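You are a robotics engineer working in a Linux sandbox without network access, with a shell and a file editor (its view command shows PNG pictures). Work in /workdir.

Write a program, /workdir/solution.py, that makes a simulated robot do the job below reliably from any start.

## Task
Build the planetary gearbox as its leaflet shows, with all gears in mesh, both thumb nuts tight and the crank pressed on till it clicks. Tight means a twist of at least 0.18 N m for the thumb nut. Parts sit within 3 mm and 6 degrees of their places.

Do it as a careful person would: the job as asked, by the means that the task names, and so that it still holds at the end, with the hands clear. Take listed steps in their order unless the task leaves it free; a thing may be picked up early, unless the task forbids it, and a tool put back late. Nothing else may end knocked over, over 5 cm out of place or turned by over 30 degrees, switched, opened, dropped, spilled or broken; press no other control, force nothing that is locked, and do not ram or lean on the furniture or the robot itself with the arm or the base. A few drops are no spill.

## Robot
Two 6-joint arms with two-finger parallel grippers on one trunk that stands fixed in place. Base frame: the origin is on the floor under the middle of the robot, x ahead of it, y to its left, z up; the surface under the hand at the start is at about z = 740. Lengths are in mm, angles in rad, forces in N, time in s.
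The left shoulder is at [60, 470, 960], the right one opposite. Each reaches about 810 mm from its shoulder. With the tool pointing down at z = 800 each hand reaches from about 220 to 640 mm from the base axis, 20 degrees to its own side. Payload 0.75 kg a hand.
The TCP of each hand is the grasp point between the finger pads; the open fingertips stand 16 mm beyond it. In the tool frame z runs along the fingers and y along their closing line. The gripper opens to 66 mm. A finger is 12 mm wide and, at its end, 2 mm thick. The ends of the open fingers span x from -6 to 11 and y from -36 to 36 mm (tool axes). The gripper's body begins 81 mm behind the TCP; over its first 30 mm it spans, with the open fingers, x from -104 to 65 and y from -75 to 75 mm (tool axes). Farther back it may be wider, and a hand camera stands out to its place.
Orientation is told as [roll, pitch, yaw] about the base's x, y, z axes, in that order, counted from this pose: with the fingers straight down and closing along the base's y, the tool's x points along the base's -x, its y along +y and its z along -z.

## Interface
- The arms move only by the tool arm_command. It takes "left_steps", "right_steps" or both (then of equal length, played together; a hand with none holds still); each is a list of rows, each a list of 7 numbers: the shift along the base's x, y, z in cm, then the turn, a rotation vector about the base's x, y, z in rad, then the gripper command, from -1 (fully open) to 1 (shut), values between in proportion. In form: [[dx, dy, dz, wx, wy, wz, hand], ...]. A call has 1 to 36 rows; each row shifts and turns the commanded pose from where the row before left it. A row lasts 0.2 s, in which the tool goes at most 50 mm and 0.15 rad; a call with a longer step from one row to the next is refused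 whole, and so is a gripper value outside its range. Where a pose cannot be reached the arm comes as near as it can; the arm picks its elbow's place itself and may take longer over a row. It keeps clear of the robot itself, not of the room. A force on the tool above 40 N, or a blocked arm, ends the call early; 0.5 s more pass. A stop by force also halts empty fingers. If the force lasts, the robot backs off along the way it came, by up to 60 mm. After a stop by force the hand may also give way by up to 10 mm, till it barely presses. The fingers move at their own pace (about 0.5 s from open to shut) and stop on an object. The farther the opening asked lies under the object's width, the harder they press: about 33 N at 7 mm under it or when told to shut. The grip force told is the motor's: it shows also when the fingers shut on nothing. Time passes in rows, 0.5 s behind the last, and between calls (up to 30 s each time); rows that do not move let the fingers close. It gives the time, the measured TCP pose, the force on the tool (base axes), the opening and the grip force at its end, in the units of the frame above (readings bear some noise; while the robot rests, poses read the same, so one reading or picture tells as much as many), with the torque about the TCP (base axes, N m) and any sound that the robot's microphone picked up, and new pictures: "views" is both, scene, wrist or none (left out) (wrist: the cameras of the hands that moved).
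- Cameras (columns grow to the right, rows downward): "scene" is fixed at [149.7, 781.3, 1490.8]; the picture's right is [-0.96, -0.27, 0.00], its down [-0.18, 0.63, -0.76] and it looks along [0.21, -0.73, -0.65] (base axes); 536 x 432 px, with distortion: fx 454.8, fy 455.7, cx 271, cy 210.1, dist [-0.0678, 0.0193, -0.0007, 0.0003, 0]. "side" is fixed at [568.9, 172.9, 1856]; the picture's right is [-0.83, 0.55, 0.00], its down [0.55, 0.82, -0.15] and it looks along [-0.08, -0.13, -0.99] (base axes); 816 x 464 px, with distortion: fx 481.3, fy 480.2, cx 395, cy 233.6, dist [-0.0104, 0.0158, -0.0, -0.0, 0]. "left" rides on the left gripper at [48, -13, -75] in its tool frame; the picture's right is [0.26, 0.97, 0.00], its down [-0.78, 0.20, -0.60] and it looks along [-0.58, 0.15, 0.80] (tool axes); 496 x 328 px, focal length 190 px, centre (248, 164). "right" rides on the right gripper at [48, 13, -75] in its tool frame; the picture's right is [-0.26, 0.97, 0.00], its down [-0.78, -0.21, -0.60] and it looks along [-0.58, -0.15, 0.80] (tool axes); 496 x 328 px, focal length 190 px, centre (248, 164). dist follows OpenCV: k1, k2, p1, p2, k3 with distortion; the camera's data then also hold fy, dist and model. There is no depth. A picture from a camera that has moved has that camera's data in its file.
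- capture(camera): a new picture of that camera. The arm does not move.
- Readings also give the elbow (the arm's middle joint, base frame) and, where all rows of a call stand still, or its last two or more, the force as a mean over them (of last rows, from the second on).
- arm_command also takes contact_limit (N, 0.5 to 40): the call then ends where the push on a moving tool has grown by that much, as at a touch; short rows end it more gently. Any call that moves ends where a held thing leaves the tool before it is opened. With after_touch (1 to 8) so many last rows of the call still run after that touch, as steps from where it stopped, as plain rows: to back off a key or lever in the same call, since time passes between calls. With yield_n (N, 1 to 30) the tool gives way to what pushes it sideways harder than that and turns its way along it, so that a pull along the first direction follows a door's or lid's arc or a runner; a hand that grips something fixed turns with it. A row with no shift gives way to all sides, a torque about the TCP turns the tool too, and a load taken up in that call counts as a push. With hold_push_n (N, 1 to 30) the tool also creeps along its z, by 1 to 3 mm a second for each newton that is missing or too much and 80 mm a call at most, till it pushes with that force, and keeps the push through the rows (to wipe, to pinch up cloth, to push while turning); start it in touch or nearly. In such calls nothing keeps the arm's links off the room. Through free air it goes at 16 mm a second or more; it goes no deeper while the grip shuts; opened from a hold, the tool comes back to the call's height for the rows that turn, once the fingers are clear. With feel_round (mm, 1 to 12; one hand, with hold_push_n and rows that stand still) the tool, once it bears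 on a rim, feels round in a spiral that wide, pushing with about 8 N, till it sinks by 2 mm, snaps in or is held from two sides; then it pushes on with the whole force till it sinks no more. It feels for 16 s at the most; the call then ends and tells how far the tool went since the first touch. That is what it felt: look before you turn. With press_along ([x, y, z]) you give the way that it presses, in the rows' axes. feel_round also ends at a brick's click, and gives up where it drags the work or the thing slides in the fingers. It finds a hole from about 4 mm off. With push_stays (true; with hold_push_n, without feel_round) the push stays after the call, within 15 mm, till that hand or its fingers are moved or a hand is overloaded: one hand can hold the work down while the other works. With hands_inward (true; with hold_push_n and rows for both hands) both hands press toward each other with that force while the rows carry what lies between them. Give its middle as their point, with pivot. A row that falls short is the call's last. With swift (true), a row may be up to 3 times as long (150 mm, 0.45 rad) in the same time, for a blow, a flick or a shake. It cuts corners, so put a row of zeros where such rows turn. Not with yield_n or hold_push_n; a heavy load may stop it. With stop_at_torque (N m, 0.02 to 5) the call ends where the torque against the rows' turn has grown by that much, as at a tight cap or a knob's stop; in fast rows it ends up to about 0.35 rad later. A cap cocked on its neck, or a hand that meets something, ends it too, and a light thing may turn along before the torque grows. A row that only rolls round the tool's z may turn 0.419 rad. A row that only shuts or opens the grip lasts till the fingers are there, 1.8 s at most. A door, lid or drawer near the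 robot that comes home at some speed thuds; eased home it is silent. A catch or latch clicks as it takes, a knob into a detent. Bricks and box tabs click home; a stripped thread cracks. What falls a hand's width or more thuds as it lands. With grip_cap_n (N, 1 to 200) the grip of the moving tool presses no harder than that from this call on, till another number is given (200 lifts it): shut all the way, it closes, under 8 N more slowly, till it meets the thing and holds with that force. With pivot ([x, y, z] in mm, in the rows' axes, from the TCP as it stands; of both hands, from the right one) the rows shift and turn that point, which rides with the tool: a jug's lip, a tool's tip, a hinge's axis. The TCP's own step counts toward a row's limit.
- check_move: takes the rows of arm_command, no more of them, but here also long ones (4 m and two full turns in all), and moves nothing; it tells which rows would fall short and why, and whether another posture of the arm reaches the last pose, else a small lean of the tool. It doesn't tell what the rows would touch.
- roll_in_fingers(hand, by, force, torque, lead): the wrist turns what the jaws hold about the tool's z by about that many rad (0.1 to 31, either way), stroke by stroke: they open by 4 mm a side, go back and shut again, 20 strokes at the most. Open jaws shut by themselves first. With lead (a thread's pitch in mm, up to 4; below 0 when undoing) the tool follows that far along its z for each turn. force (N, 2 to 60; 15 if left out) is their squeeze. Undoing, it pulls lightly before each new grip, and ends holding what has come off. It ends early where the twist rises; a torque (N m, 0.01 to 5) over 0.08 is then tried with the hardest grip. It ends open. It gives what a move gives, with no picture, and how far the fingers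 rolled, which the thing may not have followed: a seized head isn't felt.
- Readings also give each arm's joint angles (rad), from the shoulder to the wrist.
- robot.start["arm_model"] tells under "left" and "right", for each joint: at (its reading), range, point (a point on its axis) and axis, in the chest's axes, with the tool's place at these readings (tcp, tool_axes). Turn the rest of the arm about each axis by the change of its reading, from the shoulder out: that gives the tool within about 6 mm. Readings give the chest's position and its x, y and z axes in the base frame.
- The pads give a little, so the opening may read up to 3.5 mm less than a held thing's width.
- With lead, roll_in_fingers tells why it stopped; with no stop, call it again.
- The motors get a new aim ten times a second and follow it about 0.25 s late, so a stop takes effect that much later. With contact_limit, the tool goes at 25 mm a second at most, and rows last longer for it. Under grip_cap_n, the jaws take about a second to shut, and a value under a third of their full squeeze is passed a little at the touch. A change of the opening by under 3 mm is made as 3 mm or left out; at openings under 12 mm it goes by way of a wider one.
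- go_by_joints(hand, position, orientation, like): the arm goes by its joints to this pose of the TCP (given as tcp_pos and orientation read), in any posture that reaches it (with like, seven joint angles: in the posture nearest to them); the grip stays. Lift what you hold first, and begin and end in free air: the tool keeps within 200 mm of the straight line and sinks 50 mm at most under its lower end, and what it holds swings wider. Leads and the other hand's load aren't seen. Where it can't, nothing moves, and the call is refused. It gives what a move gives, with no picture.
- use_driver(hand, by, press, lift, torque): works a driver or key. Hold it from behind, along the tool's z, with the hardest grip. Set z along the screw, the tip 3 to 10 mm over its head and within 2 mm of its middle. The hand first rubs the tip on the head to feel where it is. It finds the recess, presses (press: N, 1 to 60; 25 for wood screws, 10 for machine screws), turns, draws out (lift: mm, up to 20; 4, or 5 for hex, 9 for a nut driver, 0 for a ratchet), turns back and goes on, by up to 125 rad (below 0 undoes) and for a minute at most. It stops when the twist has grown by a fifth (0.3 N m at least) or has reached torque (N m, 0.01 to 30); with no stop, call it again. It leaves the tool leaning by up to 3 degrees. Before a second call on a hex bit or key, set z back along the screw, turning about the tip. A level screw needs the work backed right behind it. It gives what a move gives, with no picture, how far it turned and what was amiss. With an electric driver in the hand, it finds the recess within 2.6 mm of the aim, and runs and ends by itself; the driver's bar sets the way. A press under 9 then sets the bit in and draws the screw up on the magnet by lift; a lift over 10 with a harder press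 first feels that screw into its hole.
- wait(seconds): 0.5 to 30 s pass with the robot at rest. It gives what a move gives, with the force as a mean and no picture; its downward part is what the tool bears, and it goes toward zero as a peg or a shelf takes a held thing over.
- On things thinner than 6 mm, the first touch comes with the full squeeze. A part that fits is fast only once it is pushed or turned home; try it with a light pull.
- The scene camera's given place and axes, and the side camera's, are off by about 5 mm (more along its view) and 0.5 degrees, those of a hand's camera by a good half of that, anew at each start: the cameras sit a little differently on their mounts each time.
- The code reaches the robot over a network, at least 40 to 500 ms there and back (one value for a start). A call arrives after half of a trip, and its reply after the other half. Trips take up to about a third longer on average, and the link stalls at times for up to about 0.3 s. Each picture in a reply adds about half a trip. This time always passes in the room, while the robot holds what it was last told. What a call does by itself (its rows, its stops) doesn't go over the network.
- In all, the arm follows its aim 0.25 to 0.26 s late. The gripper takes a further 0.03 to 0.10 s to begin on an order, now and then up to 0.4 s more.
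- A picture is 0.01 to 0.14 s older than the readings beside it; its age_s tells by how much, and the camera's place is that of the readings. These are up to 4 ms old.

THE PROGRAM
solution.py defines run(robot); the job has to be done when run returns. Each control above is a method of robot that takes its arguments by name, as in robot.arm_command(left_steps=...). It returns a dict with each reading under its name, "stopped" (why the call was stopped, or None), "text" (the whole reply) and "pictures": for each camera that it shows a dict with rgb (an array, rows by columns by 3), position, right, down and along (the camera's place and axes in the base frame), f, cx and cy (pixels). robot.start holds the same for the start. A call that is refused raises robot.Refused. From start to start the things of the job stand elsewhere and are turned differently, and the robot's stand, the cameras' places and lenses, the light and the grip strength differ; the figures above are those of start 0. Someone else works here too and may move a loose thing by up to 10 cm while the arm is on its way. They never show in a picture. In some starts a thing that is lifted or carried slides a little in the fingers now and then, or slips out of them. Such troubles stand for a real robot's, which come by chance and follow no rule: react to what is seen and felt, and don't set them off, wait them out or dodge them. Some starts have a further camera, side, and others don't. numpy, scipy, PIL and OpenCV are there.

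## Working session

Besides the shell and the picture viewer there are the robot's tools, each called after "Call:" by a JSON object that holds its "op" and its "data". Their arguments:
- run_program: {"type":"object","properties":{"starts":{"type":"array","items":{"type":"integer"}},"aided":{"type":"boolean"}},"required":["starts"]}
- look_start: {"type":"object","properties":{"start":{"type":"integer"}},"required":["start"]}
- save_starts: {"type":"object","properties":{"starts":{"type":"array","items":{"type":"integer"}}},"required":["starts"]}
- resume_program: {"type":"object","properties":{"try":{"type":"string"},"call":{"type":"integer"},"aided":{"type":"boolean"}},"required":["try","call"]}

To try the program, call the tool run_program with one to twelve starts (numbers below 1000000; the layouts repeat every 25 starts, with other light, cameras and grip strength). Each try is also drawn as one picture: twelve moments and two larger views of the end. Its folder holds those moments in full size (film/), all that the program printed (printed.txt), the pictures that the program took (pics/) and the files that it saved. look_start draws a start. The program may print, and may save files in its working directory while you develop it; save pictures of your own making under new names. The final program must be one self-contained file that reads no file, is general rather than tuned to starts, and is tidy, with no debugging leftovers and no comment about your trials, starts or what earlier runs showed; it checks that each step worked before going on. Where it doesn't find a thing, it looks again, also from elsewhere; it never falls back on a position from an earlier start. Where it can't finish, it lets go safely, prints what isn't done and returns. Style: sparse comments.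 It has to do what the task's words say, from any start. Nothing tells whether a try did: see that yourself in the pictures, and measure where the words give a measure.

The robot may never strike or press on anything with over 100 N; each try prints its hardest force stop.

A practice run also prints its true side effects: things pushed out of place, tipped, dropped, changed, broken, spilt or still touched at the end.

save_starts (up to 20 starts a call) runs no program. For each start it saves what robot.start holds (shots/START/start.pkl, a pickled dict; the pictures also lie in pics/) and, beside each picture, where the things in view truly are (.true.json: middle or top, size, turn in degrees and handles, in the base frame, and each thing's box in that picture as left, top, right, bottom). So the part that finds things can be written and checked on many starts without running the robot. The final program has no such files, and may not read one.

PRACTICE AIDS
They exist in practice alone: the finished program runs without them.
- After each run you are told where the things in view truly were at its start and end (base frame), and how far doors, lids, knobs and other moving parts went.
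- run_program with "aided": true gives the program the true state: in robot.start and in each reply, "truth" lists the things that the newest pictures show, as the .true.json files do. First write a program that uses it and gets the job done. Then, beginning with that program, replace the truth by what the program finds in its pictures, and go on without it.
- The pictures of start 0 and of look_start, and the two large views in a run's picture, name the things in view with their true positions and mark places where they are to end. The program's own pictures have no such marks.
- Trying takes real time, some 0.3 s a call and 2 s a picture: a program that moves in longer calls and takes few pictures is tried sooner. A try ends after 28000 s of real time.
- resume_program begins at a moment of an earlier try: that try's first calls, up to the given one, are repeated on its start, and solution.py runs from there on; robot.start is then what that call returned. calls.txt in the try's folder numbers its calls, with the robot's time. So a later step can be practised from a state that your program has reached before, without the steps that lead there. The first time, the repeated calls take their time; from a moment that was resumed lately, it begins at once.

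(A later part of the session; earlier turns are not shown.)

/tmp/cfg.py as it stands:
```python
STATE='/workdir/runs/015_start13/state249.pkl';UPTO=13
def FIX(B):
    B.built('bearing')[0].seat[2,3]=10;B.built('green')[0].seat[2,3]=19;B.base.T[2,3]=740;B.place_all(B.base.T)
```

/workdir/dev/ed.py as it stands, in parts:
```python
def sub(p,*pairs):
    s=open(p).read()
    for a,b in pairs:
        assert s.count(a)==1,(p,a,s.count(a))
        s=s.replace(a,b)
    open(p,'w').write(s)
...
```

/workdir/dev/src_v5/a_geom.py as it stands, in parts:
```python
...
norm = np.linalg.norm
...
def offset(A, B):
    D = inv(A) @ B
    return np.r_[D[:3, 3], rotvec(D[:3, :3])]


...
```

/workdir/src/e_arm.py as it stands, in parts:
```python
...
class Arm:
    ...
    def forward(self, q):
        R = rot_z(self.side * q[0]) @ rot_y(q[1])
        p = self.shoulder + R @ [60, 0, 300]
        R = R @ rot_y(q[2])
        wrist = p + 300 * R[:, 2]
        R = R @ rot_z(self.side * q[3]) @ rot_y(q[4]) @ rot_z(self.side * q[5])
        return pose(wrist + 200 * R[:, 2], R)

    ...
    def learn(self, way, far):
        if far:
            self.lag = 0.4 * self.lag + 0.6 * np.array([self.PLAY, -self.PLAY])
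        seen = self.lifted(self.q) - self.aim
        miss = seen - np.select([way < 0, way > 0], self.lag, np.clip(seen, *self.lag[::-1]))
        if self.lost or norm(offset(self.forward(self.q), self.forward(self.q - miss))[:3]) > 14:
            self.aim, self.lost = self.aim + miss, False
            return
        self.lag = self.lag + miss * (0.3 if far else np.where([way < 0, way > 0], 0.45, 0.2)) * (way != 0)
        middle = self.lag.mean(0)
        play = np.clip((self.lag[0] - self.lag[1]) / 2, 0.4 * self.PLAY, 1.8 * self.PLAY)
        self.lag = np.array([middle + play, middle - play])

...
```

```bash
cd /workdir; sed -n 308,382p src/g_bench.py; sed -n 1,125p src/h_job.py
```

```text
        """Puts the held part down on the table, at the pose T unless it has slid in the fingers."""
        part, tool = arm.held, T @ arm.grasp.T
        self.travel(arm, shifted(tool, 25 * UP))
        self.check_hold(arm, arm.look())
        lowest = min(apply(tool @ arm.carried, part.shape.skin)[:, 2].min(), apply(tool, [2.6, 0, TIP])[2])
        if self.lower(arm, shifted(tool, (TABLE - lowest) * UP)) > 12:
            raise Trouble(f"the {part.name} can't be put down there")
        part.T = arm.tool @ arm.carried
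        self.let_go(arm, arm.grasp.opening)

    def spots(self, part, keep_out, rest, takers):
        """Footings at which the part would lie clear of everything and near one of these arms, and their costs."""
        free = np.zeros(((AREA[1] - AREA[0]) / GRID).astype(int), np.uint8)

        def cell(P):
            return tuple(np.moveaxis(np.clip(((P[..., :2] - AREA[0]) / GRID).astype(int), 0, np.array(free.shape) - 1), -1, 0))
        (x0, x1), (y0, y1) = cell(self.put_area)
        free[x0:x1, y0:y1] = 1
        for P in [self.leaflet[self.leaflet[:, 2] < TABLE + 130], *keep_out] + [p.points for p in self.parts if p is not part]:
            cv2.fillConvexPoly(free, cv2.convexHull(np.int32(np.c_[cell(P)[::-1]])), 0)
        away = cv2.distanceTransform(free, cv2.DIST_L2, 3) * GRID
        outline = apply(RESTS[part.name][rest], part.shape.skin) * [1, 1, 0]
        outline = outline[np.unique((outline / 8).round(), axis=0, return_index=True)[1]]
        grid = np.array(list(itertools.product(*(np.arange(a, b, 15) for a, b in self.put_area.T))))
        far = np.min([norm(grid - arm.shoulder[:2], axis=1) for arm in takers], 0)
        effort = norm(grid - part.T[:2, 3], axis=1) / 300 + np.maximum(far - 530, 0) / 25
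        found = []
        for yaw in yaw_of(part.footing) + np.arange(0, 360, 20) * DEG:
            clear = away[cell(grid[:, None] + (outline @ rot_z(yaw).T)[:, :2])].min(1)
            cost = effort + 40 / np.clip(clear, 1, 45) + 0.3 * abs(wrap(yaw - yaw_of(part.footing)))
            found += [(cost[k], flat_pose(*grid[k], yaw=yaw)) for k in np.flatnonzero((clear > 14) & (far < 610))]
        found.sort(key=lambda pair: pair[0])
        return np.reshape([footing for _, footing in found], (-1, 4, 4)), [cost for cost, _ in found]

    def plan_move(self, part, grasps, serves, takers, keep_out=(), tips=()):
        """A grasp and a pose to put the part down in, if possible one that serves what comes next.
        With tips it is to stand up there, short of upright by one of these angles."""
        rest, plans = 0 if tips else part.rest, []
        footings, costs = self.spots(part, keep_out, rest, takers)
        for grasp in {(g.arm, g.lean): g for g in grasps[::-1]}.values():
            arm = grasp.arm
            for extra, way in [(5 * abs(tip), self.tipped(part, grasp, tip)) for tip in tips] or [(0, RESTS[part.name][rest])]:
                tools, taken = footings @ way @ grasp.T, []
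                near = np.flatnonzero(norm(tools[:, :3, 3] - 200 * tools[:, :3, 2] - arm.shoulder, axis=1) < 600)
                for k in np.r_[near[:60], near[60::len(near) // 100 + 1]]:
                    T = tools[k]
                    if len(taken) < 4 and all(norm(T - U) > 25 for U in taken) and arm.room(T) > 0.02:
                        cost = self.reach_cost(arm, T, grasp.opening, self.obstacles(T[:3, 3], [part]))
                        if cost < np.inf:
                            plans.append((grasp.cost + costs[k] + extra + cost, grasp, footings[k], footings[k] @ way))
                            taken.append(T)
        if not plans:
            raise Trouble(f"there is no way to move the {part.name}")
        plans.sort(key=lambda plan: plan[0])
        was = part.T, part.rest
        for _, grasp, footing, T in plans[:40] + plans[:1]:
            part.lay(footing, rest)
            if serves(part):
                break
        part.T, part.rest = was
        return grasp, T

    @staticmethod
    def tipped(part, grasp, tip):
        """The part's pose over its footing when it is tipped about its x and rests on an edge or a fingertip."""
        T = pose(R=rot([tip, 0, 0]))
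        lowest = np.vstack([part.shape.skin, apply(grasp.T, [[-2.5, 0, TIP], [8, 0, TIP]])])
        return shifted(T, -UP * apply(T, lowest)[:, 2].min())

    def move_aside(self, part, serves, takers, keep_out=()):
        grasp, T = self.plan_move(part, self.grasps(part, LEANS), serves, takers, keep_out)
        self.pick(part, grasp)
        self.put(grasp.arm, T)
        part.lay(on_table(part.footing), part.rest)
        self.inspect(grasp.arm, part)


# ---------------------------------------------------------------- the job

ORDER = ["bearing", "green", "ring", *["planet"] * 3, "red", "ring", *["planet"] * 3, "sun", "bridge", "nut", "nut", "crank"]
# The height of each part's underside on the base, and how far above it the part first meets its guide.
SEAT = dict(bearing=[10], green=[19], ring=[31, 51], planet=[36] * 3 + [56] * 3, red=[36], sun=[56], bridge=[71], nut=[79, 79], crank=[81])
ENTRY = dict(bearing=[55], green=[46], ring=[61, 41], planet=[15] * 6, red=[29], sun=[14], bridge=[21], nut=[13, 13], crank=[12])
# How far above its seat a part may be let go; the fingers take it as deep as they fit.
DROPS = dict(planet=(4, 5.5, 7, 8.5), nut=(6,), crank=(1,))
# How far above its seat a part may seem to stand; a nut rests on its thread, the bearing shows poorly.
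LEEWAY = dict(nut=10.5, bearing=20.0)
# How far the hand may end beside its aim with the part on its guide; a planet's carrier may turn.
ASIDE = dict(ring=2.8, bridge=2.8, nut=2.8, planet=7.0)
STROKE = 2.85
# The twist to aim for, with a margin for its noisy reading.
TWIST = 0.3
# Small moves of the gearbox to try when it isn't seen at its place, the least first.
SHIFTS = [flat_pose(9 * x, 9 * y, 0, 0.1 * turn) for x, y, turn in sorted(itertools.product(range(-6, 7), repeat=3), key=norm)]


class Job(Bench):
    # ------------------------------------------------ bringing the base within reach of both arms

    @property
    def home(self):
        return np.array([max(352.0, self.put_area[0, 0] + 80), 0.0])

    def home_cost(self, T):
        """Zero where both arms reach the post from above, and an arm with a nut on its side reaches both studs."""
        sides = {np.sign(nut.T[1, 3]) for nut in self.named("nut")} or {1}
        yaw = min(max(abs(wrap(yaw_of(T) - side * 35 * DEG, PI)) - 22 * DEG, 0) for side in sides)
        return max(norm(T[:2, 3] - self.home) - 15, 0) / 20 + yaw / (10 * DEG)

    @staticmethod
    def way(A, B, steps):
        turn = wrap(yaw_of(B) - yaw_of(A))
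        return [flat_pose(*(A[:2, 3] + s * (B - A)[:2, 3]), yaw=yaw_of(A) + s * turn) for s in np.linspace(0, 1, steps)]

    def in_the_way(self, goal):
        way, found = self.way(self.base.T, goal, 9), []
        for part in self.loose():
            points = part.points[::5]
            gaps = [(np.abs(apply(inv(T), points)[:, :2]) - PLATE).max(1).min() for T in way]
            if (gaps < np.r_[0, 8, np.full(6, 14), 22]).any():
                found.append(part)
        return found

    def plan_base(self):
        """The next move of the base: its grasp, its goal and the parts that lie in the way."""
        base, plans = self.base, []
        grasps = self.grasps(base, LEANS)
        for x, y, yaw in itertools.product((-6, 0, 6), (-7, 0, 7), np.arange(-170, 181, 10) * DEG):
            goal = flat_pose(*(self.home + [x, y]), yaw=yaw)
            turn = abs(wrap(yaw - yaw_of(base.T)))
            if turn < 100 * DEG:
                blockers, home = self.in_the_way(goal), self.home_cost(goal)
                plans.append((len(blockers) + 0.3 * turn + (home + 3) * (home > 0) + norm([x, y]) / 30, goal, blockers))
        for _, goal, blockers in sorted(plans, key=lambda plan: plan[0]):
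            for grasp in grasps:
                if all(grasp.arm.room(shifted(T, 40 * UP) @ grasp.T) > 0.03 for T in self.way(base.T, goal, 5)[:0:-1]):
                    return grasp, goal, blockers
        raise Trouble("the base is out of reach")

    def bring_base(self):
        for _ in range(14):
            if self.home_cost(self.base.T) < 0.5:
                self.base.seat = np.eye(4)
                return
            self.base.seat = None
            grasp, goal, blockers = self.plan_base()
            if blockers:
                keep_out = [apply(T, self.base.shape.skin * [1.08, 1.1, 1]) for T in self.way(self.base.T, goal, 9)]
                movable = [part for part in blockers if self.grasps(part, LEANS)] or blockers
                self.move_aside(movable[0], self.grasps, self.arms, keep_out)
            else:
                self.move_base(grasp, goal)
        raise Trouble("the base couldn't be brought within reach")

    def move_base(self, grasp, goal):
        """Carries the base by its post, just off the table."""
        base, arm = self.base, grasp.arm
        self.pick(base, grasp)
        lag, way = arm.lag.copy(), self.way(base.T, goal, 6)
        for T in way[:1] + way + [goal]:
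            arm.go(shifted(T, 12 * UP) @ inv(arm.carried), pace=10)
        arm.lag = lag
        arm.go(goal @ inv(arm.carried), pace=3, free=False)
        base.T = on_table(arm.tool @ arm.carried)
        self.let_go(arm, grasp.opening, 70)
        if not self.inspect(arm, base):
            raise Trouble("the base isn't where it was put")

    # ------------------------------------------------ seats

    def seats(self, name):
        """The poses on the base that the next part of this kind may take."""
        level = len(self.built(name))
        z, turns = SEAT[name][level], np.arange(0, 360, 30) * DEG
        if name in ("ring", "bridge"):
            return [flat_pose(0, 0, z, yaw) for yaw in (0, PI)]
        if name == "nut":
            far = np.sign(self.base.T[0, 0])
            return [flat_pose((-far if level else far) * STUD_X, 0, z, yaw) for yaw in turns]
        if name in ("red", "sun"):
            carrier = self.built("green" if name == "red" else "red")[0]
            return [flat_pose(0, 0, z, 4 * yaw_of(carrier.seat) + yaw) for yaw in turns]
        if name == "planet":
            carrier = self.built("green" if level < 3 else "red")[0]
            pins = apply(flat_pose(0, 0, z, yaw_of(carrier.seat)), PINS)
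            free = [pin for pin in pins if all(norm(p.seat[:3, 3] - pin) > 15 for p in self.built(name))]
            return [flat_pose(*pin, 15 * DEG - 2 * heading(pin) + yaw) for pin in free for yaw in turns]
        return [flat_pose(0, 0, z, yaw) for yaw in turns]

    def best_seat(self, part, arm, hold, opening):
        """The cost and the pose of the handiest seat for a part with the tool at hold."""
        others = self.obstacles(self.base.middle, [part])
        drop = DROPS.get(part.name, [0])[-1]
        rise = ENTRY[part.name][len(self.built(part.name))] + 25 - drop
        return min(((self.reach_cost(arm, self.base.T @ shifted(seat, drop * UP) @ hold, opening, others, rise, 0.2), seat)
                    for seat in self.seats(part.name)), key=lambda pair: pair[0])

    def takers(self, part):
        """The arms that could seat this part."""
        upright = Part(part.name, part.footing)
```

```bash
cd /workdir; cat dev/t8.py dev/wrap.py dev/ed.py dev/cfg.py
```

```text
def hook(cls,name,after=None,before=None):
    f=getattr(cls,name)
    def g(self,*a,**k):
        if before: before(self,*a,**k)
        r=f(self,*a,**k)
        if after: after(self,r,*a,**k)
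        return r
    setattr(cls,name,g)
LINES=[];SHORT=[]
def note(*a,loud=False):
    s=f'[{PROXY[0].n}] '+' '.join(str(x) for x in a);LINES.append(s);rec('note',text=s,n=PROXY[0].n)
    open('notes.txt','a').write(s+'\n')
    if loud: SHORT.append(s)
def r1(x): return np.round(x,1)
hook(Bench,'pick',lambda B,r,p,g:note('pick',p.name,g.arm.name,'lean',round(g.lean/DEG),'at',r1(p.T[:3,3]),'w',g.arm.width,'cost',r1(g.cost)))
hook(Bench,'put',lambda B,r,a,T:note('put',r1(T[:3,3])))
hook(Bench,'search',lambda B,r,*a,**k:note('search',len(B.parts),[n for n in COUNT if len(B.named(n))!=COUNT[n]],loud=len(B.parts)!=17))
hook(Bench,'lower',lambda B,r,a,T:note('lower',a.held and a.held.name,'short',r1(r),'miss',r1(a.miss(T)[:2]),'F',a.force))
hook(Job,'insert',lambda B,r,p,g:note('inserted',p.name,r1((inv(B.base.T)@g.arm.tool@g.arm.carried)[:3,3]-r[:3,3])))
def _seated(B,r,a,p):
    f=max((e for e in LOG[-3:] if e['kind']=='fit'),key=lambda e:e['score']);o=offset(p.T,f['eye']@f['T'])
    note('stands',p.name,r1(o[2]),r,'score %.2f'%f['score'],r1(o[:2]),truth(p.name,p.middle),loud=not r)
hook(Job,'is_seated',_seated)
_learn=Arm.learn
def learn(s,way,far):
    a=s.aim;_learn(s,way,far)
    if s.aim is not a: note('reaim',r1((s.forward(s.aim)-s.forward(a))[:3,3]),loud=True)
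Arm.learn=learn
_t=Job.tighten
def tighten(arm,drag):
    r=_t(arm,drag);note('tighten',round(r,2),'drag',round(drag,2));return r
Job.tighten=staticmethod(tighten)
_ch=Bench.check_hold
def check_hold(B,arm,pic):
    g=arm.gripped;_ch(B,arm,pic)
    if arm.gripped is not g: d=offset(pose([2.6,0,12]),arm.gripped@inv(g)@pose([2.6,0,12]));note('slid',arm.held.name,r1(d[:3]),r1(d[3:]/DEG),loud=True)
Bench.check_hold=check_hold
_play=Arm.play
def play(self,aims,still=1,**o):
    r=_play(self,aims,still,**o)
    if r and 'torque grew' not in r: note('STOP',r[:130],loud='feel_round' not in o)
    if 'feel_round' in o: note('feel',[l for l in self.reply['text'].split('\n') if 'first touch' in l],r is None,loud=False);SHORT.append(f'[{PROXY[0].n}] feel '+self.held.name)
    if self.reply.get('heard'): note('heard',self.reply['heard'],self.force,loud=True)
    return r
Arm.play=play
_init=Trouble.__init__
Trouble.__init__=lambda s,m:(note('TROUBLE',m,loud=isinstance(m,str)),_init(s,m))[1]
FIRST=[0];RESUME=[None]
def run(robot):
    robot=PROXY[0]=Proxy(robot);rec('start',reply=robot.start)
    try:
        job=load_state(RESUME[0],robot) if RESUME[0] else Job(robot)
        if RESUME[0]: robot.n=int(RESUME[0].split('state')[-1][:-4]);DEBUG[0]=True
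        to_do=[("finding the parts",job.survey),("placing the base",job.bring_base)]+[(f"the {name}", functools.partial(job.build, name)) for name in ORDER]
        try:
            for k in range(getattr(job,'k',0),len(to_do)):
                note('STEP',k,to_do[k][0]);job.attempt(to_do[k][1]);DEBUG[0]=True;job.k=k+1;save_state(job)
                if k==0: note('crank',[(p.rest,r1(p.T[:2,3]),round(yaw_of(p.T)/DEG)) for p in job.named('crank')],'leaflet',r1(job.leaflet[0]),r1(job.leaflet[-23]))
            SHORT.append('DONE')
        except Trouble as e: SHORT.append(f'FAILED at {to_do[k][0]}: {e}')
        job.retire()
    finally:
        dump();print(' | '.join(SHORT)[-900:])


# ======== dev only ========
import pickle, time, os, traceback, sys
np.set_printoptions(precision=2, suppress=True, linewidth=200)
LOG = []
def rec(kind, **kw):
    if not OUT: OUT.append(open('log.pkl','wb'))
    LOG.append(dict(kind=kind, **kw));pickle.dump(LOG[-1],OUT[0]);del LOG[:-60]
OUT=[]
class Proxy:
    def __init__(s, robot):
        s._r, s.start, s.Refused, s.n, s.truth, s.t = robot, robot.start, robot.Refused, 0, {}, 0
    def __getattr__(s, name):
        f = getattr(s._r, name)
        def call(**kw):
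            r = f(**kw); s.n += 1; s.t = r.get('t', s.t)
            rec('call', name=name, args=kw, reply=r, n=s.n)
            return r
        return call
_go = Arm.go
def go(self, *poses, **kw):
    b = dict(q0=self.q.copy(), aim0=self.aim.copy(), lag=self.lag.copy(), want=self.solve(poses[-1]))
    out = _go(self, *poses, **kw)
    rec('go', hand=self.name, q=self.q.copy(), aim=self.aim.copy(), miss=self.tool[:3, 3] - poses[-1][:3, 3], free=kw.get('free', True) and not out, **b)
    return out
Arm.go = go
def dump():
    OUT[0].flush()

NAMES={'gearbox base':'base','thrust bearing':'bearing','pulley carrier':'green','geared carrier':'red','ring gear':'ring','planet gear':'planet','sun gear':'sun','bridge bar':'bridge','thumb nut':'nut','hand crank':'crank'}
def truth(name, near):
    for e in LOG[::-1][:40]:
        T=[t for t in (e.get('reply') or {}).get('truth') or [] if NAMES.get(t['name'])==name and norm(np.array(t['centre'])-near)<40]
        if T:
            t=min(T,key=lambda t:norm(np.array(t['centre'])-near));return f"{t['centre']} yaw {t['yaw']} tilt {t['tilt']} z {t['foot_top_z']}"
_fit=fit_pose
def fit_pose(pic, parts, T, spread, screens=(), *a, **kw):
    f=_fit(pic, parts, T, spread, screens, *a, **kw)
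    nm=lambda s:next((n for n in SHAPES if SHAPES[n] is s),'?')
    if DEBUG[0]: rec('fit',n=PROXY[0].n,who=sys._getframe(1).f_code.co_name,parts=[(nm(s),p) for s,p in parts],T0=T,T=f.T,score=f.score,share=f.share,count=f.count,info=f.info,spread=spread,screens=[(nm(s),p) for s,p in screens],eye=pic.eye if pic.arm else None,mount=pic.arm.mount if pic.arm else None)
    return f
DEBUG=[False];PROXY=[None]
def save_state(B,tag=''):
    keep=B.robot
    class P(pickle.Pickler):
        def persistent_id(s,o):
            if o is keep: return 'robot'
            if isinstance(o,Shape): return next(n for n in SHAPES if SHAPES[n] is o)
        def reducer_override(s,o):
            if type(o).__name__ in CLASSES and type(o) is globals()[type(o).__name__]:
                return dict,([('__cls',type(o).__name__)],),None,None,iter((k,v) for k,v in o.__dict__.items() if k!='reply')
            return NotImplemented
    P(open(f'state{keep.n}.pkl','wb')).dump(B)
CLASSES=('Bench','Job','Arm','Part','Sighting','Fit','Grasp')
def load_state(path,robot):
    class U(pickle.Unpickler):
        def persistent_load(s,i): return robot if i=='robot' else SHAPES[i]
    memo={}
    def fix(o):
        if id(o) in memo: return memo[id(o)][1]
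        if isinstance(o,dict) and '__cls' in o:
            n=object.__new__(globals()[o['__cls']]);memo[id(o)]=(o,n)
            for k,v in o.items():
                if k!='__cls': setattr(n,k,fix(v))
            return n
        if isinstance(o,list): return [fix(v) for v in o]
        if isinstance(o,tuple): return tuple(fix(v) for v in o)
        if isinstance(o,dict): return {k:fix(v) for k,v in o.items()}
        return o
    return fix(U(open(path,'rb')).load())
def sub(p,*pairs):
    s=open(p).read()
    for a,b in pairs:
        assert s.count(a)==1,(p,a,s.count(a))
        s=s.replace(a,b)
    open(p,'w').write(s)
def between(p,a,b):
    s=open(p).read();i=s.index(a);return s[i:s.index(b,i)] if b else s[i:]
A,B,C,D,E,F,G,H=('/workdir/src/'+n+'.py' for n in 'a_geom b_shape c_parts d_vision e_arm f_find g_bench h_job'.split())
RESUME[0]='/workdir/runs/032_start5/state%d.pkl'
Job.put_area=np.array([[245.,-450],[640,380]])
```

```bash
cd /workdir; python3 - <<'E'
exec(open('dev/ed.py').read())
sub(E,("""        if self.lost or norm(offset(self.forward(self.q), self.forward(self.q - miss))[:3]) > 14:
            self.aim, self.lost = self.aim + miss, False
""","""        if self.lost or norm(offset(self.forward(self.q), self.forward(self.q - miss))[:3]) > 25:
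            self.aim, self.lost = self.aim + miss, far
"""))
E
head -5 src/b_shape.py | cat -A | head -6; tail -3 src/a_geom.py | cat -A; dev/mk.sh dev/wrap.py dev/t8.py
```

```text
$
# ---------------------------------------------------------------- shapes$
$
class Shape:$
    """A part made of upright cylinders (x, y, r, z0, z1), convex blocks and bores.$
$
def polar(r, a):$
    return np.array([r * np.cos(a), r * np.sin(a), 0.0])$
1902 solution.py
```

Call:
{"op": "run_program", "data": {"starts": [6,11,13,24], "aided": true}}

```text
start 6: the program ran to its end; ended at 2373 s after 1055 calls; force stops 0; side effects: none; picture: runs/040_start6/film.png
truly, at the start (base frame, mm): gearbox base middle [469.0, 34.0, 786.0], turned 11.0 degrees; thrust bearing middle [603.0, 61.0, 744.0], turned 5.0 degrees; pulley carrier middle [398.0, -134.0, 755.0], turned 174.0 degrees; geared carrier middle [613.0, -68.0, 756.0], turned 177.0 degrees; ring gear middle [535.0, 243.0, 750.0], turned -112.0 degrees; ring gear middle [358.0, 308.0, 750.0], turned 59.0 degrees; planet gear middle [598.0, -213.0, 747.0], turned 159.0 degrees; planet gear middle [487.0, -387.0, 747.0], turned 42.0 degrees; planet gear middle [416.0, -298.0, 747.0], turned -13.0 degrees; planet gear middle [484.0, -310.0, 747.0], turned -107.0 degrees; planet gear middle [325.0, -45.0, 747.0], turned -59.0 degrees; planet gear middle [313.0, -275.0, 747.0], turned -115.0 degrees; sun gear middle [286.0, -141.0, 758.0], turned -179.0 degrees; bridge bar middle [299.0, 74.0, 744.0], turned 61.0 degrees; thumb nut middle [542.0, 425.0, 747.0], turned -100.0 degrees; thumb nut middle [386.0, 150.0, 747.0], turned 92.0 degrees
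truly, at the end (base frame, mm): gearbox base middle [335.0, 9.0, 786.0], turned 12.0 degrees; thrust bearing middle [336.0, 9.0, 754.0], turned -28.0 degrees; pulley carrier middle [329.0, 8.0, 774.0], turned -167.0 degrees; geared carrier middle [331.0, 5.0, 792.0], turned -137.0 degrees; ring gear middle [336.0, 9.0, 781.0], turned -168.0 degrees; ring gear middle [336.0, 9.0, 801.0], turned 12.0 degrees; planet gear middle [329.0, 39.0, 803.0], turned -126.0 degrees; planet gear middle [314.0, -11.0, 803.0], turned 56.0 degrees; planet gear middle [356.0, -13.0, 783.0], turned -92.0 degrees; planet gear middle [345.0, 38.0, 783.0], turned -93.0 degrees; planet gear middle [307.0, 3.0, 783.0], turned -93.0 degrees; planet gear middle [364.0, 1.0, 803.0], turned -5.0 degrees; sun gear middle [335.0, 9.0, 814.0], turned 167.0 degrees; bridge bar middle [335.0, 10.0, 815.0], turned -168.0 degrees; thumb nut middle [275.0, -4.0, 826.0], turned 139.0 degrees; thumb nut middle [396.0, 22.0, 826.0], turned 19.0 degrees
[284] TROUBLE the planet isn't where it was | [378] slid red [ 0.1 -0.9  1.7] [-0.1 -9.3 -2. ] | [521] feel planet | [1051] heard snap [ 1.8  3.3 24.1] | DONE

start 11: the program ran to its end; ended at 2343 s after 1014 calls; force stops 0; side effects: none; picture: runs/040_start11/film.png
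truly, at the start (base frame, mm): gearbox base middle [554.0, 56.0, 786.0], turned 32.0 degrees; thrust bearing middle [430.0, -152.0, 744.0], turned -105.0 degrees; pulley carrier middle [568.0, -250.0, 755.0], turned 147.0 degrees; geared carrier middle [304.0, -303.0, 756.0], turned -87.0 degrees; ring gear middle [540.0, 322.0, 750.0], turned 71.0 degrees; ring gear middle [365.0, 288.0, 750.0], turned 72.0 degrees; planet gear middle [310.0, -94.0, 747.0], turned 106.0 degrees; planet gear middle [413.0, -386.0, 747.0], turned 69.0 degrees; planet gear middle [586.0, -141.0, 747.0], turned -120.0 degrees; planet gear middle [439.0, -81.0, 747.0], turned 100.0 degrees; planet gear middle [546.0, -337.0, 747.0], turned 11.0 degrees; planet gear middle [381.0, -231.0, 747.0], turned 23.0 degrees; sun gear middle [340.0, -158.0, 758.0], turned 89.0 degrees; bridge bar middle [339.0, 114.0, 744.0], turned -44.0 degrees; thumb nut middle [522.0, 175.0, 747.0], turned -81.0 degrees; thumb nut middle [378.0, 414.0, 747.0], turned -114.0 degrees
truly, at the end (base frame, mm): gearbox base middle [333.0, 14.0, 786.0], turned 12.0 degrees; thrust bearing middle [333.0, 14.0, 754.0], turned -128.0 degrees; pulley carrier middle [326.0, 13.0, 774.0], turned -167.0 degrees; geared carrier middle [326.0, 16.0, 792.0], turned 167.0 degrees; ring gear middle [333.0, 14.0, 801.0], turned 12.0 degrees; ring gear middle [333.0, 14.0, 781.0], turned 12.0 degrees; planet gear middle [353.0, 36.0, 803.0], turned 104.0 degrees; planet gear middle [353.0, -8.0, 783.0], turned -7.0 degrees; planet gear middle [304.0, 21.0, 803.0], turned -165.0 degrees; planet gear middle [342.0, -14.0, 803.0], turned -16.0 degrees; planet gear middle [342.0, 43.0, 783.0], turned 53.0 degrees; planet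 gear middle [304.0, 7.0, 783.0], turned -6.0 degrees; sun gear middle [333.0, 14.0, 814.0], turned 37.0 degrees; bridge bar middle [333.0, 14.0, 815.0], turned 12.0 degrees; thumb nut middle [273.0, 1.0, 826.0], turned -157.0 degrees; thumb nut middle [394.0, 27.0, 826.0], turned 141.0 degrees
[333] slid ring [0.2 0.  0.3] [ 0.1 -0.2 -2.1] | [479] feel sun | [481] reaim [  4.7  -4.5 -12.1] | [483] reaim [ 1.  -1.3 -0.1] | [484] reaim [ 1.3 -0.4 -0.1] | [485] slid sun [ 2.1  0.1 -0.8] [ 0.5 -7.  -1.9] | [493] feel sun | [495] reaim [-3.3 -2.6 -8.3] | [496] slid sun [ 0.2 -0.  -1.1] [-0.4 15.1 -0.8] | [497] reaim [-0.5  0.6  0.2] | [499] reaim [-0.1  0.1  1.7] | [501] reaim [ 0.2 -1.  -1.9] | [507] feel sun | [509] reaim [ -1.9  -3.7 -10.3] | [522] feel sun | [524] reaim [  5.6  -6.1 -12.1] | [526] reaim [-0.3 -0.3 -0.3] | [527] slid sun [-0.5 -0.3 -0.8] [-1.7 -5.8 -0. ] | [528] reaim [-0.7 -2.5 -2.6] | [529] reaim [-0.1  1.7 -0.4] | [542] feel sun | [855] TROUBLE the base isn't where it was | [1009] heard snap [ 2.9  5.7 24.1] | DONE

start 13: the program ran to its end; ended at 2214 s after 942 calls; force stops 0; side effects: none; picture: runs/040_start13/film.png
truly, at the start (base frame, mm): gearbox base middle [413.0, 14.0, 786.0], turned 82.0 degrees; thrust bearing middle [542.0, -314.0, 744.0], turned 108.0 degrees; pulley carrier middle [587.0, -77.0, 755.0], turned -160.0 degrees; geared carrier middle [647.0, -373.0, 756.0], turned 57.0 degrees; ring gear middle [533.0, 231.0, 750.0], turned -115.0 degrees; ring gear middle [356.0, 192.0, 750.0], turned -10.0 degrees; planet gear middle [572.0, -260.0, 747.0], turned 17.0 degrees; planet gear middle [406.0, -216.0, 747.0], turned -60.0 degrees; planet gear middle [380.0, -352.0, 747.0], turned 99.0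 degrees; planet gear middle [338.0, -183.0, 747.0], turned -160.0 degrees; planet gear middle [473.0, -159.0, 747.0], turned -129.0 degrees; planet gear middle [313.0, -265.0, 747.0], turned -156.0 degrees; sun gear middle [586.0, -189.0, 758.0], turned 72.0 degrees; bridge bar middle [307.0, 22.0, 744.0], turned -86.0 degrees; thumb nut middle [612.0, 24.0, 747.0], turned 153.0 degrees; thumb nut middle [347.0, 371.0, 747.0], turned -120.0 degrees
truly, at the end (base frame, mm): gearbox base middle [325.0, -3.0, 786.0], turned 40.0 degrees; thrust bearing middle [325.0, -2.0, 754.0], turned 135.0 degrees; pulley carrier middle [318.0, -3.0, 774.0], turned -173.0 degrees; geared carrier middle [330.0, 1.0, 792.0], turned 31.0 degrees; ring gear middle [325.0, -2.0, 801.0], turned -141.0 degrees; ring gear middle [325.0, -3.0, 781.0], turned 40.0 degrees; planet gear middle [298.0, 12.0, 803.0], turned 131.0 degrees; planet gear middle [343.0, -26.0, 783.0], turned -151.0 degrees; planet gear middle [325.0, -33.0, 803.0], turned 164.0 degrees; planet gear middle [336.0, 25.0, 783.0], turned -121.0 degrees; planet gear middle [295.0, -6.0, 783.0], turned -150.0 degrees; planet gear middle [350.0, 13.0, 803.0], turned -167.0 degrees; sun gear middle [324.0, -3.0, 814.0], turned -146.0 degrees; bridge bar middle [325.0, -2.0, 815.0], turned -141.0 degrees; thumb nut middle [277.0, -42.0, 826.0], turned 139.0 degrees; thumb nut middle [373.0, 37.0, 826.0], turned 134.0 degrees
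[250] feel planet | [444] slid sun [ 3.1 -0.3 -1.7] [-0.5  3.7 -3.7] | [938] heard snap [ 2.4  4.8 22.4] | DONE

start 24: the program ran to its end; ended at 7439 s after 2967 calls; force stops 0; side effects: none; picture: runs/040_start24/film.png
truly, at the start (base frame, mm): gearbox base middle [617.0, 36.0, 786.0], turned 168.0 degrees; thrust bearing middle [424.0, -60.0, 744.0], turned 24.0 degrees; pulley carrier middle [756.0, -325.0, 755.0], turned -53.0 degrees; geared carrier middle [474.0, -154.0, 756.0], turned 9.0 degrees; ring gear middle [646.0, 209.0, 750.0], turned 24.0 degrees; ring gear middle [461.0, 202.0, 750.0], turned -4.0 degrees; planet gear middle [691.0, -169.0, 747.0], turned -167.0 degrees; planet gear middle [358.0, -91.0, 747.0], turned -120.0 degrees; planet gear middle [490.0, -334.0, 747.0], turned -67.0 degrees; planet gear middle [567.0, -284.0, 747.0], turned -101.0 degrees; planet gear middle [546.0, -96.0, 747.0], turned -167.0 degrees; planet gear middle [483.0, 64.0, 747.0], turned 73.0 degrees; sun gear middle [314.0, -162.0, 758.0], turned 93.0 degrees; bridge bar middle [374.0, 46.0, 744.0], turned 142.0 degrees; thumb nut middle [652.0, 375.0, 747.0], turned -136.0 degrees; thumb nut middle [520.0, 383.0, 747.0], turned 174.0 degrees
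truly, at the end (base frame, mm): gearbox base middle [357.0, 30.0, 786.0], turned -176.0 degrees; thrust bearing middle [357.0, 30.0, 754.0], turned -3.0 degrees; pulley carrier middle [361.0, 24.0, 774.0], turned -57.0 degrees; geared carrier middle [364.0, 31.0, 792.0], turned 4.0 degrees; ring gear middle [357.0, 30.0, 781.0], turned 4.0 degrees; ring gear middle [356.0, 31.0, 801.0], turned 4.0 degrees; planet gear middle [387.0, 32.0, 803.0], turned 20.0 degrees; planet gear middle [374.0, 6.0, 783.0], turned 138.0 degrees; planet gear middle [327.0, 29.0, 783.0], turned -72.0 degrees; planet gear middle [340.0, 55.0, 803.0], turned -13.0 degrees; planet gear middle [344.0, 4.0, 803.0], turned -106.0 degrees; planet gear middle [370.0, 57.0, 783.0], turned 19.0 degrees; sun gear middle [314.0, -162.0, 758.0], turned 93.0 degrees; bridge bar middle [458.0, 327.0, 744.0], turned 161.0 degrees; thumb nut middle [652.0, 375.0, 747.0], turned -136.0 degrees; thumb nut middle [520.0, 383.0, 747.0], turned 174.0 degrees
.1] | [2115] reaim [ 1.1 -0.1 -0.9] | [2117] reaim [-1.9 -0.1 -0.7] | [2119] reaim [ 2.9  0.  -0.5] | [2121] reaim [ 0.1 -0.2  4. ] | [2123] reaim [-1.2  0.1 -0.3] | [2125] reaim [ 0.7  0.7 -0.4] | [2127] reaim [-0.  -2.5  0.8] | [2129] reaim [ 1.4 -1.4  0.9] | [2149] search 16 ['planet'] | [2151] reaim [-1.5  0.9  0.5] | [2153] reaim [-2.   4.5 -4. ] | [2154] reaim [ 2.4 -2.8  5.1] | [2198] TROUBLE the planet wasn't found | [2325] search 16 ['planet'] | [2325] TROUBLE the planet wasn't found | [2453] search 16 ['planet'] | [2453] TROUBLE the planet wasn't found | [2581] search 16 ['planet'] | [2581] TROUBLE the planet wasn't found | [2709] search 16 ['planet'] | [2709] TROUBLE the planet wasn't found | [2837] search 16 ['planet'] | [2837] TROUBLE the planet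 wasn't found | [2965] search 16 ['planet'] | [2965] TROUBLE the planet wasn't found | FAILED at the planet: the planet wasn't found
```

```bash
cd /workdir; grep -n "" runs/040_start24/notes.txt | cut -c1-230 | sed -n '1,400p' | grep -v reaim | awk 'NR>30' | head -150
```

```text
31:[266] stands green -0.2 True score 0.58 [ 0.4 -0.6] [379.0, -6.0, 774.0] yaw -41.0 tilt 0 z [759.0, 789.0]
32:[266] STEP 4 the ring
33:[287] pick ring left lean 0 at [644.2 213.4 740.1] w 10.9 cost 4.7
34:[310] lower ring short 0.2 miss [0.3 0.1] F [-2.7  2.8  6.9]
35:[310] inserted ring [ 0.3 -0.   0.1]
36:[314] stands ring 0.7 True score 0.74 [0.6 0.9] [374.0, -1.0, 781.0] yaw 19.0 tilt 0 z [771.0, 791.0]
37:[314] STEP 5 the planet
38:[326] pick planet right lean 0 at [ 380.4 -211.1  739.8] w 32.2 cost 1.0
39:[337] lower planet short -3.8 miss [-0.5  0.2] F [2.7 0.5 1.8]
40:[338] inserted planet [-0.1  0.5  3.1]
41:[342] stands planet -2.3 True score 0.67 [ 0.6 -0.5] [395.0, -21.0, 783.0] yaw 154.0 tilt 0 z [776.0, 790.0]
42:[342] STEP 6 the planet
43:[351] pick planet right lean 0 at [ 491.4 -331.5  740.4] w 32.2 cost 1.0
44:[368] lower planet short -2.2 miss [-0.1 -0.9] F [1.2 2.2 1.6]
45:[368] inserted planet [-0.5 -0.8  1.8]
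46:[372] stands planet -0.9 True score 0.64 [1.5 0.2] [345.0, -11.0, 783.0] yaw -57.0 tilt 0 z [776.0, 790.0]
47:[372] STEP 7 the planet
48:[394] pick planet left lean 0 at [366.1 134.9 740.7] w 32.2 cost 1.0
49:[408] lower planet short -2.8 miss [ 0.3 -0.2] F [-4.3  6.3  0.7]
50:[409] inserted planet [ 0.4 -0.3  2.9]
51:[413] stands planet -0.6 True score 0.65 [ 0.4 -0.3] [378.0, 30.0, 783.0] yaw 33.0 tilt 0 z [776.0, 790.0]
52:[413] STEP 8 the red
53:[425] pick red right lean 0 at [ 467.4 -153.1  740. ] w 53.5 cost 1.5
54:[445] lower red short -1.1 miss [ 0.5 -0.7] F [1.5 3.9 6.8]
55:[445] inserted red [ 0.2 -0.8 -1. ]
56:[449] stands red 0.7 True score 0.53 [ 1.  -0.6] [379.0, 3.0, 792.0] yaw 23.0 tilt 0 z [776.0, 809.0]
57:[449] STEP 9 the ring
58:[465] pick ring left lean 0 at [459.  205.8 740.1] w 10.9 cost 3.0
59:[475] slid ring [-0.7  0.2  0.2] [-0.2  0.5  2.4]
60:[486] lower ring short -0.5 miss [-0.6  0.3] F [-4.1  4.8  2.9]
61:[486] inserted ring [-0.5  0.6 -0.3]
62:[490] stands ring 0.1 True score 0.52 [ 0.3 -0.2] [373.0, 0.0, 801.0] yaw 19.0 tilt 0 z [791.0, 811.0]
63:[490] STEP 10 the planet
64:[503] pick planet right lean 0 at [ 567.8 -281.5  740.2] w 32.2 cost 1.2
65:[529] lower planet short 3.8 miss [ 0.2 -0.6] F [-1.  -2.1  8.1]
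66:[529] inserted planet [ 0.  -0.7 10.8]
67:[533] stands planet 10.7 False score 0.39 [-1.6 -2.1] [351.0, 17.0, 810.0] yaw -3.0 tilt 21 z [797.0, 823.0]
68:[540] TROUBLE the planet wasn't gripped
69:[668] search 16 ['planet']
70:[685] pick planet right lean -12 at [546.8 -93.2 740.6] w 32.2 cost 2.3
71:[691] lower planet short 0.4 miss [-1.   0.9] F [-4.8 -4.1  4.9]
72:[694] put [ 470.  -134.8  740. ]
73:[708] pick planet right lean 0 at [ 470.6 -136.8  740.2] w 32.2 cost 1.1
74:[727] lower planet short 4.2 miss [ 0.1 -1.4] F [ 3.4  5.6 11.2]
75:[728] feel ['the right tool went since the first touch: [-0.6, -5.7, -0.1]'] True
78:[745] lower planet short -1.9 miss [ 0.7 -1.1] F [-0.3  0.7  1.9]
79:[745] inserted planet [ 0.3 -1.3  2.1]
80:[749] stands planet 0.0 True score 0.50 [ 0.3 -0.2] [371.0, -30.0, 803.0] yaw -108.0 tilt 0 z [796.0, 810.0]
81:[749] STEP 11 the planet
82:[762] pick planet right lean -40 at [ 691.1 -165.7  741.4] w 32.2 cost 4.4
83:[767] lower planet short 1.8 miss [-2.5 -0.1] F [-5.4 -1.4  8.8]
84:[770] put [ 560.  -299.8  740. ]
85:[783] pick planet right lean 0 at [ 564.3 -300.9  740.3] w 32.2 cost 1.1
86:[803] lower planet short 8.5 miss [ 0.9 -0.8] F [-3.4 -4.1  8.6]
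87:[804] feel ['the right tool went since the first touch: [0.0, -4.5, -0.1]'] True
90:[819] lower planet short 8.7 miss [-0.3 -0.9] F [ 0.9  2.9 12.2]
91:[820] feel ['the right tool went since the first touch: [1.4, 0.6, -0.2]'] True
93:[842] lower planet short 8.1 miss [ 0. -1.] F [-1.6 -3.3  9.6]
94:[843] feel ['the right tool went since the first touch: [3.6, -1.5, 0.1]'] True
96:[866] lower planet short 7.1 miss [-1. -0.] F [ 1.4 -0.3 10.5]
97:[867] feel ['the right tool went since the first touch: [2.9, -1.7, 0.1]'] True
101:[888] lower planet short 8.8 miss [-0.  -1.5] F [-2.3 -3.6  8.9]
102:[889] feel ['the right tool went since the first touch: [-2.2, -4.9, 0.0]'] True
106:[909] lower planet short 4.2 miss [-0.3 -0.1] F [-1.8 -3.6 11.9]
107:[910] feel ['the right tool went since the first touch: [-2.9, -1.8, -0.1]'] True
108:[911] TROUBLE the planet doesn't go in
110:[916] lower planet short 0.4 miss [-2.  -1.5] F [-3.4 -0.1  7.8]
112:[919] put [ 564.3 -300.9  740.3]
147:[1047] search 16 ['planet']
151:[1057] pick planet right lean 0 at [ 566.3 -300.7  740. ] w 32.2 cost 1.1
152:[1076] lower planet short 4.6 miss [ 0.1 -0.5] F [ 1.2  3.4 12. ]
153:[1077] feel ['the right tool went since the first touch: [0.5, -7.2, 0.0]'] True
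157:[1093] lower planet short 8.5 miss [-1.4 -0.7] F [0.3 0.  9.3]
158:[1094] feel ['the right tool went since the first touch: [-0.8, -1.9, 0.0]'] True
160:[1109] lower planet short 8.8 miss [ 0.2 -1.3] F [ 1.5  4.7 11.3]
161:[1110] feel ['the right tool went since the first touch: [-1.3, -4.8, 0.1]'] True
165:[1124] lower planet short 8.6 miss [-0.7 -2. ] F [ 0.9  2.3 10.9]
166:[1125] feel ['the right tool went since the first touch: [9.0, -9.6, 0.3]'] True
169:[1143] lower planet short 8.9 miss [-0.3 -1.3] F [-1.7 -1.2 10.3]
170:[1144] feel ['the right tool went since the first touch: [1.4, -1.4, 0.0]'] True
172:[1164] lower planet short 9.0 miss [-0.4 -2.3] F [2.9 5.5 9.5]
173:[1165] feel ['the right tool went since the first touch: [-1.4, 1.1, -0.2]'] True
174:[1166] TROUBLE the planet doesn't go in
176:[1170] lower planet short 0.0 miss [-0.7 -2.3] F [4.1 1.4 7. ]
178:[1173] put [ 566.3 -300.7  740. ]
212:[1301] search 16 ['planet']
216:[1311] pick planet right lean 0 at [ 568.1 -298.   740.3] w 32.2 cost 1.1
217:[1328] lower planet short 8.6 miss [-0.1 -0.9] F [ 2.3  5.2 11.2]
218:[1329] feel ['the right tool went since the first touch: [-3.6, 0.3, -0.1]'] True
222:[1342] lower planet short 8.9 miss [-1.4 -2.8] F [-4.2 -7.1  2.2]
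223:[1343] feel ['the right tool went since the first touch: [-3.4, -3.9, -0.2]'] True
227:[1360] lower planet short 8.6 miss [-0.4 -0.4] F [ 2.3  5.3 11. ]
228:[1361] feel ['the right tool went since the first touch: [0.6, 0.8, 0.0]'] True
230:[1387] lower planet short 8.4 miss [-0.2 -1.1] F [ 2.7  5.3 11.4]
231:[1388] feel ['the right tool went since the first touch: [-2.4, 0.4, 0.0]'] True
233:[1414] lower planet short 8.5 miss [-1.  -1.5] F [5.  9.4 6. ]
234:[1415] feel ['the right tool went since the first touch: [0.6, 0.8, 0.2]'] True
241:[1438] lower planet short 8.4 miss [-0.5  0.1] F [ -5.5 -10.8  11.3]
242:[1439] STOP row 5 (row 5: joint 2 at its end (1 is at the shoulder); short by 0.0 mm and 0.0 rad)
243:[1439] feel ['the right tool went since the first touch: [-0.1, -0.2, 0.0]'] False
244:[1439] TROUBLE the planet doesn't go in
246:[1443] lower planet short 0.6 miss [-0.9 -1.4] F [-3.9 -0.9  7.4]
248:[1446] put [ 568.1 -298.   740.3]
282:[1574] search 16 ['planet']
286:[1586] pick planet right lean 0 at [ 568.6 -298.6  740.4] w 32.2 cost 1.1
287:[1591] lower planet short 0.2 miss [0.9 1.4] F [-3.5 -6.4  8.7]
288:[1594] put [335.  -59.8 740. ]
289:[1606] pick planet right lean 0 at [335.4 -62.4 740.1] w 32.2 cost 1.4
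290:[1612] lower planet short 0.0 miss [-0.1 -0.3] F [-3.8 -4.5  5.1]
291:[1615] put [335.  -59.8 740. ]
292:[1633] pick planet left lean 0 at [336.  -59.3 741.9] w 32.2 cost 6.0
293:[1650] lower planet short 8.8 miss [-0.4  1.3] F [-2.1  2.1 12.6]
294:[1651] feel ['the left tool went since the first touch: [-0.3, -0.9, -0.1]'] True
296:[1662] lower planet short 9.1 miss [-1.3  2.5] F [-0.5  0.3 11.9]
297:[1663] feel ['the left tool went since the first touch: [-0.2, 0.3, 0.1]'] True
299:[1675] lower planet short 9.1 miss [-0.8  1.7] F [-1.1  1.6 10.9]
300:[1676] feel ['the left tool went since the first touch: [-1.8, -0.7, 0.0]'] True
302:[1689] lower planet short 8.7 miss [-0.4  0.8] F [-2.3  3.8 10.2]
303:[1690] feel ['the left tool went since the first touch: [-0.2, -0.7, -0.1]'] True
305:[1704] lower planet short 9.0 miss [-1.   0.9] F [-1.7  1.1 11.9]
306:[1705] feel ['the left tool went since the first touch: [-1.8, -1.3, 0.0]'] True
308:[1722] lower planet short 8.9 miss [-1.   1.4] F [-1.9  1.8 12.9]
309:[1723] feel ['the left tool went since the first touch: [-0.2, 0.2, 0.1]'] True
310:[1724] TROUBLE the planet doesn't go in
312:[1729] lower planet short 1.4 miss [-0.9  0.7] F [-5.2 10.1  2.6]
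314:[1732] put [336.  -59.3 741.9]
349:[1859] search 16 ['planet']
350:[1866] pick planet right lean 0 at [337.9 -62.5 740.5] w 32.2 cost 1.4
351:[1872] lower planet short 0.3 miss [0.8 1.8] F [-4.4 -7.4  8.5]
352:[1875] put [335.  -59.8 740. ]
353:[1886] pick planet right lean 0 at [336.5 -61.4 740.5] w 32.2 cost 1.5
354:[1892] lower planet short 0.7 miss [-0.7 -0. ] F [-3.9 -6.4  7. ]
355:[1895] put [335.  -59.8 740. ]
358:[1921] pick planet left lean 0 at [337.6 -57.6 741.8] w 31.9 cost 5.2
359:[1929] lower planet short 9.0 miss [-1.6  2.4] F [-1.   1.9  9.9]
360:[1930] feel ['the left tool went since the first touch: [-0.7, 0.4, 0.0]'] True
362:[1946] lower planet short 9.2 miss [-1.4  1.6] F [ 0.2  0.8 11.4]
363:[1947] feel ['the left tool went since the first touch: [-1.9, -1.2, -0.1]'] True
365:[1958] lower planet short 8.9 miss [-0.6  1.7] F [-1.7  2.1 13.7]
366:[1959] feel ['the left tool went since the first touch: [-1.2, -0.6, -0.1]'] True
368:[1973] lower planet short 9.2 miss [-1.2  1.8] F [-2.5  2.9  9.7]
369:[1974] feel ['the left tool went since the first touch: [-1.6, 0.5, 0.0]'] True
371:[1991] lower planet short 8.4 miss [-0.9  2. ] F [-0.5  0.9 12.3]
372:[1992] feel ['the left tool went since the first touch: [-1.7, 0.1, -0.1]'] True
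374:[2012] lower planet short 8.4 miss [-0.5  1. ] F [ 0.5 -1.6 13.2]
375:[2013] feel ['the left tool went since the first touch: [-0.9, -0.5, 0.0]'] True
376:[2014] TROUBLE the planet doesn't go in
378:[2019] lower planet short 1.7 miss [-2.7  1.6] F [-1.5  3.3  5.2]
380:[2022] put [337.6 -57.6 741.8]
```

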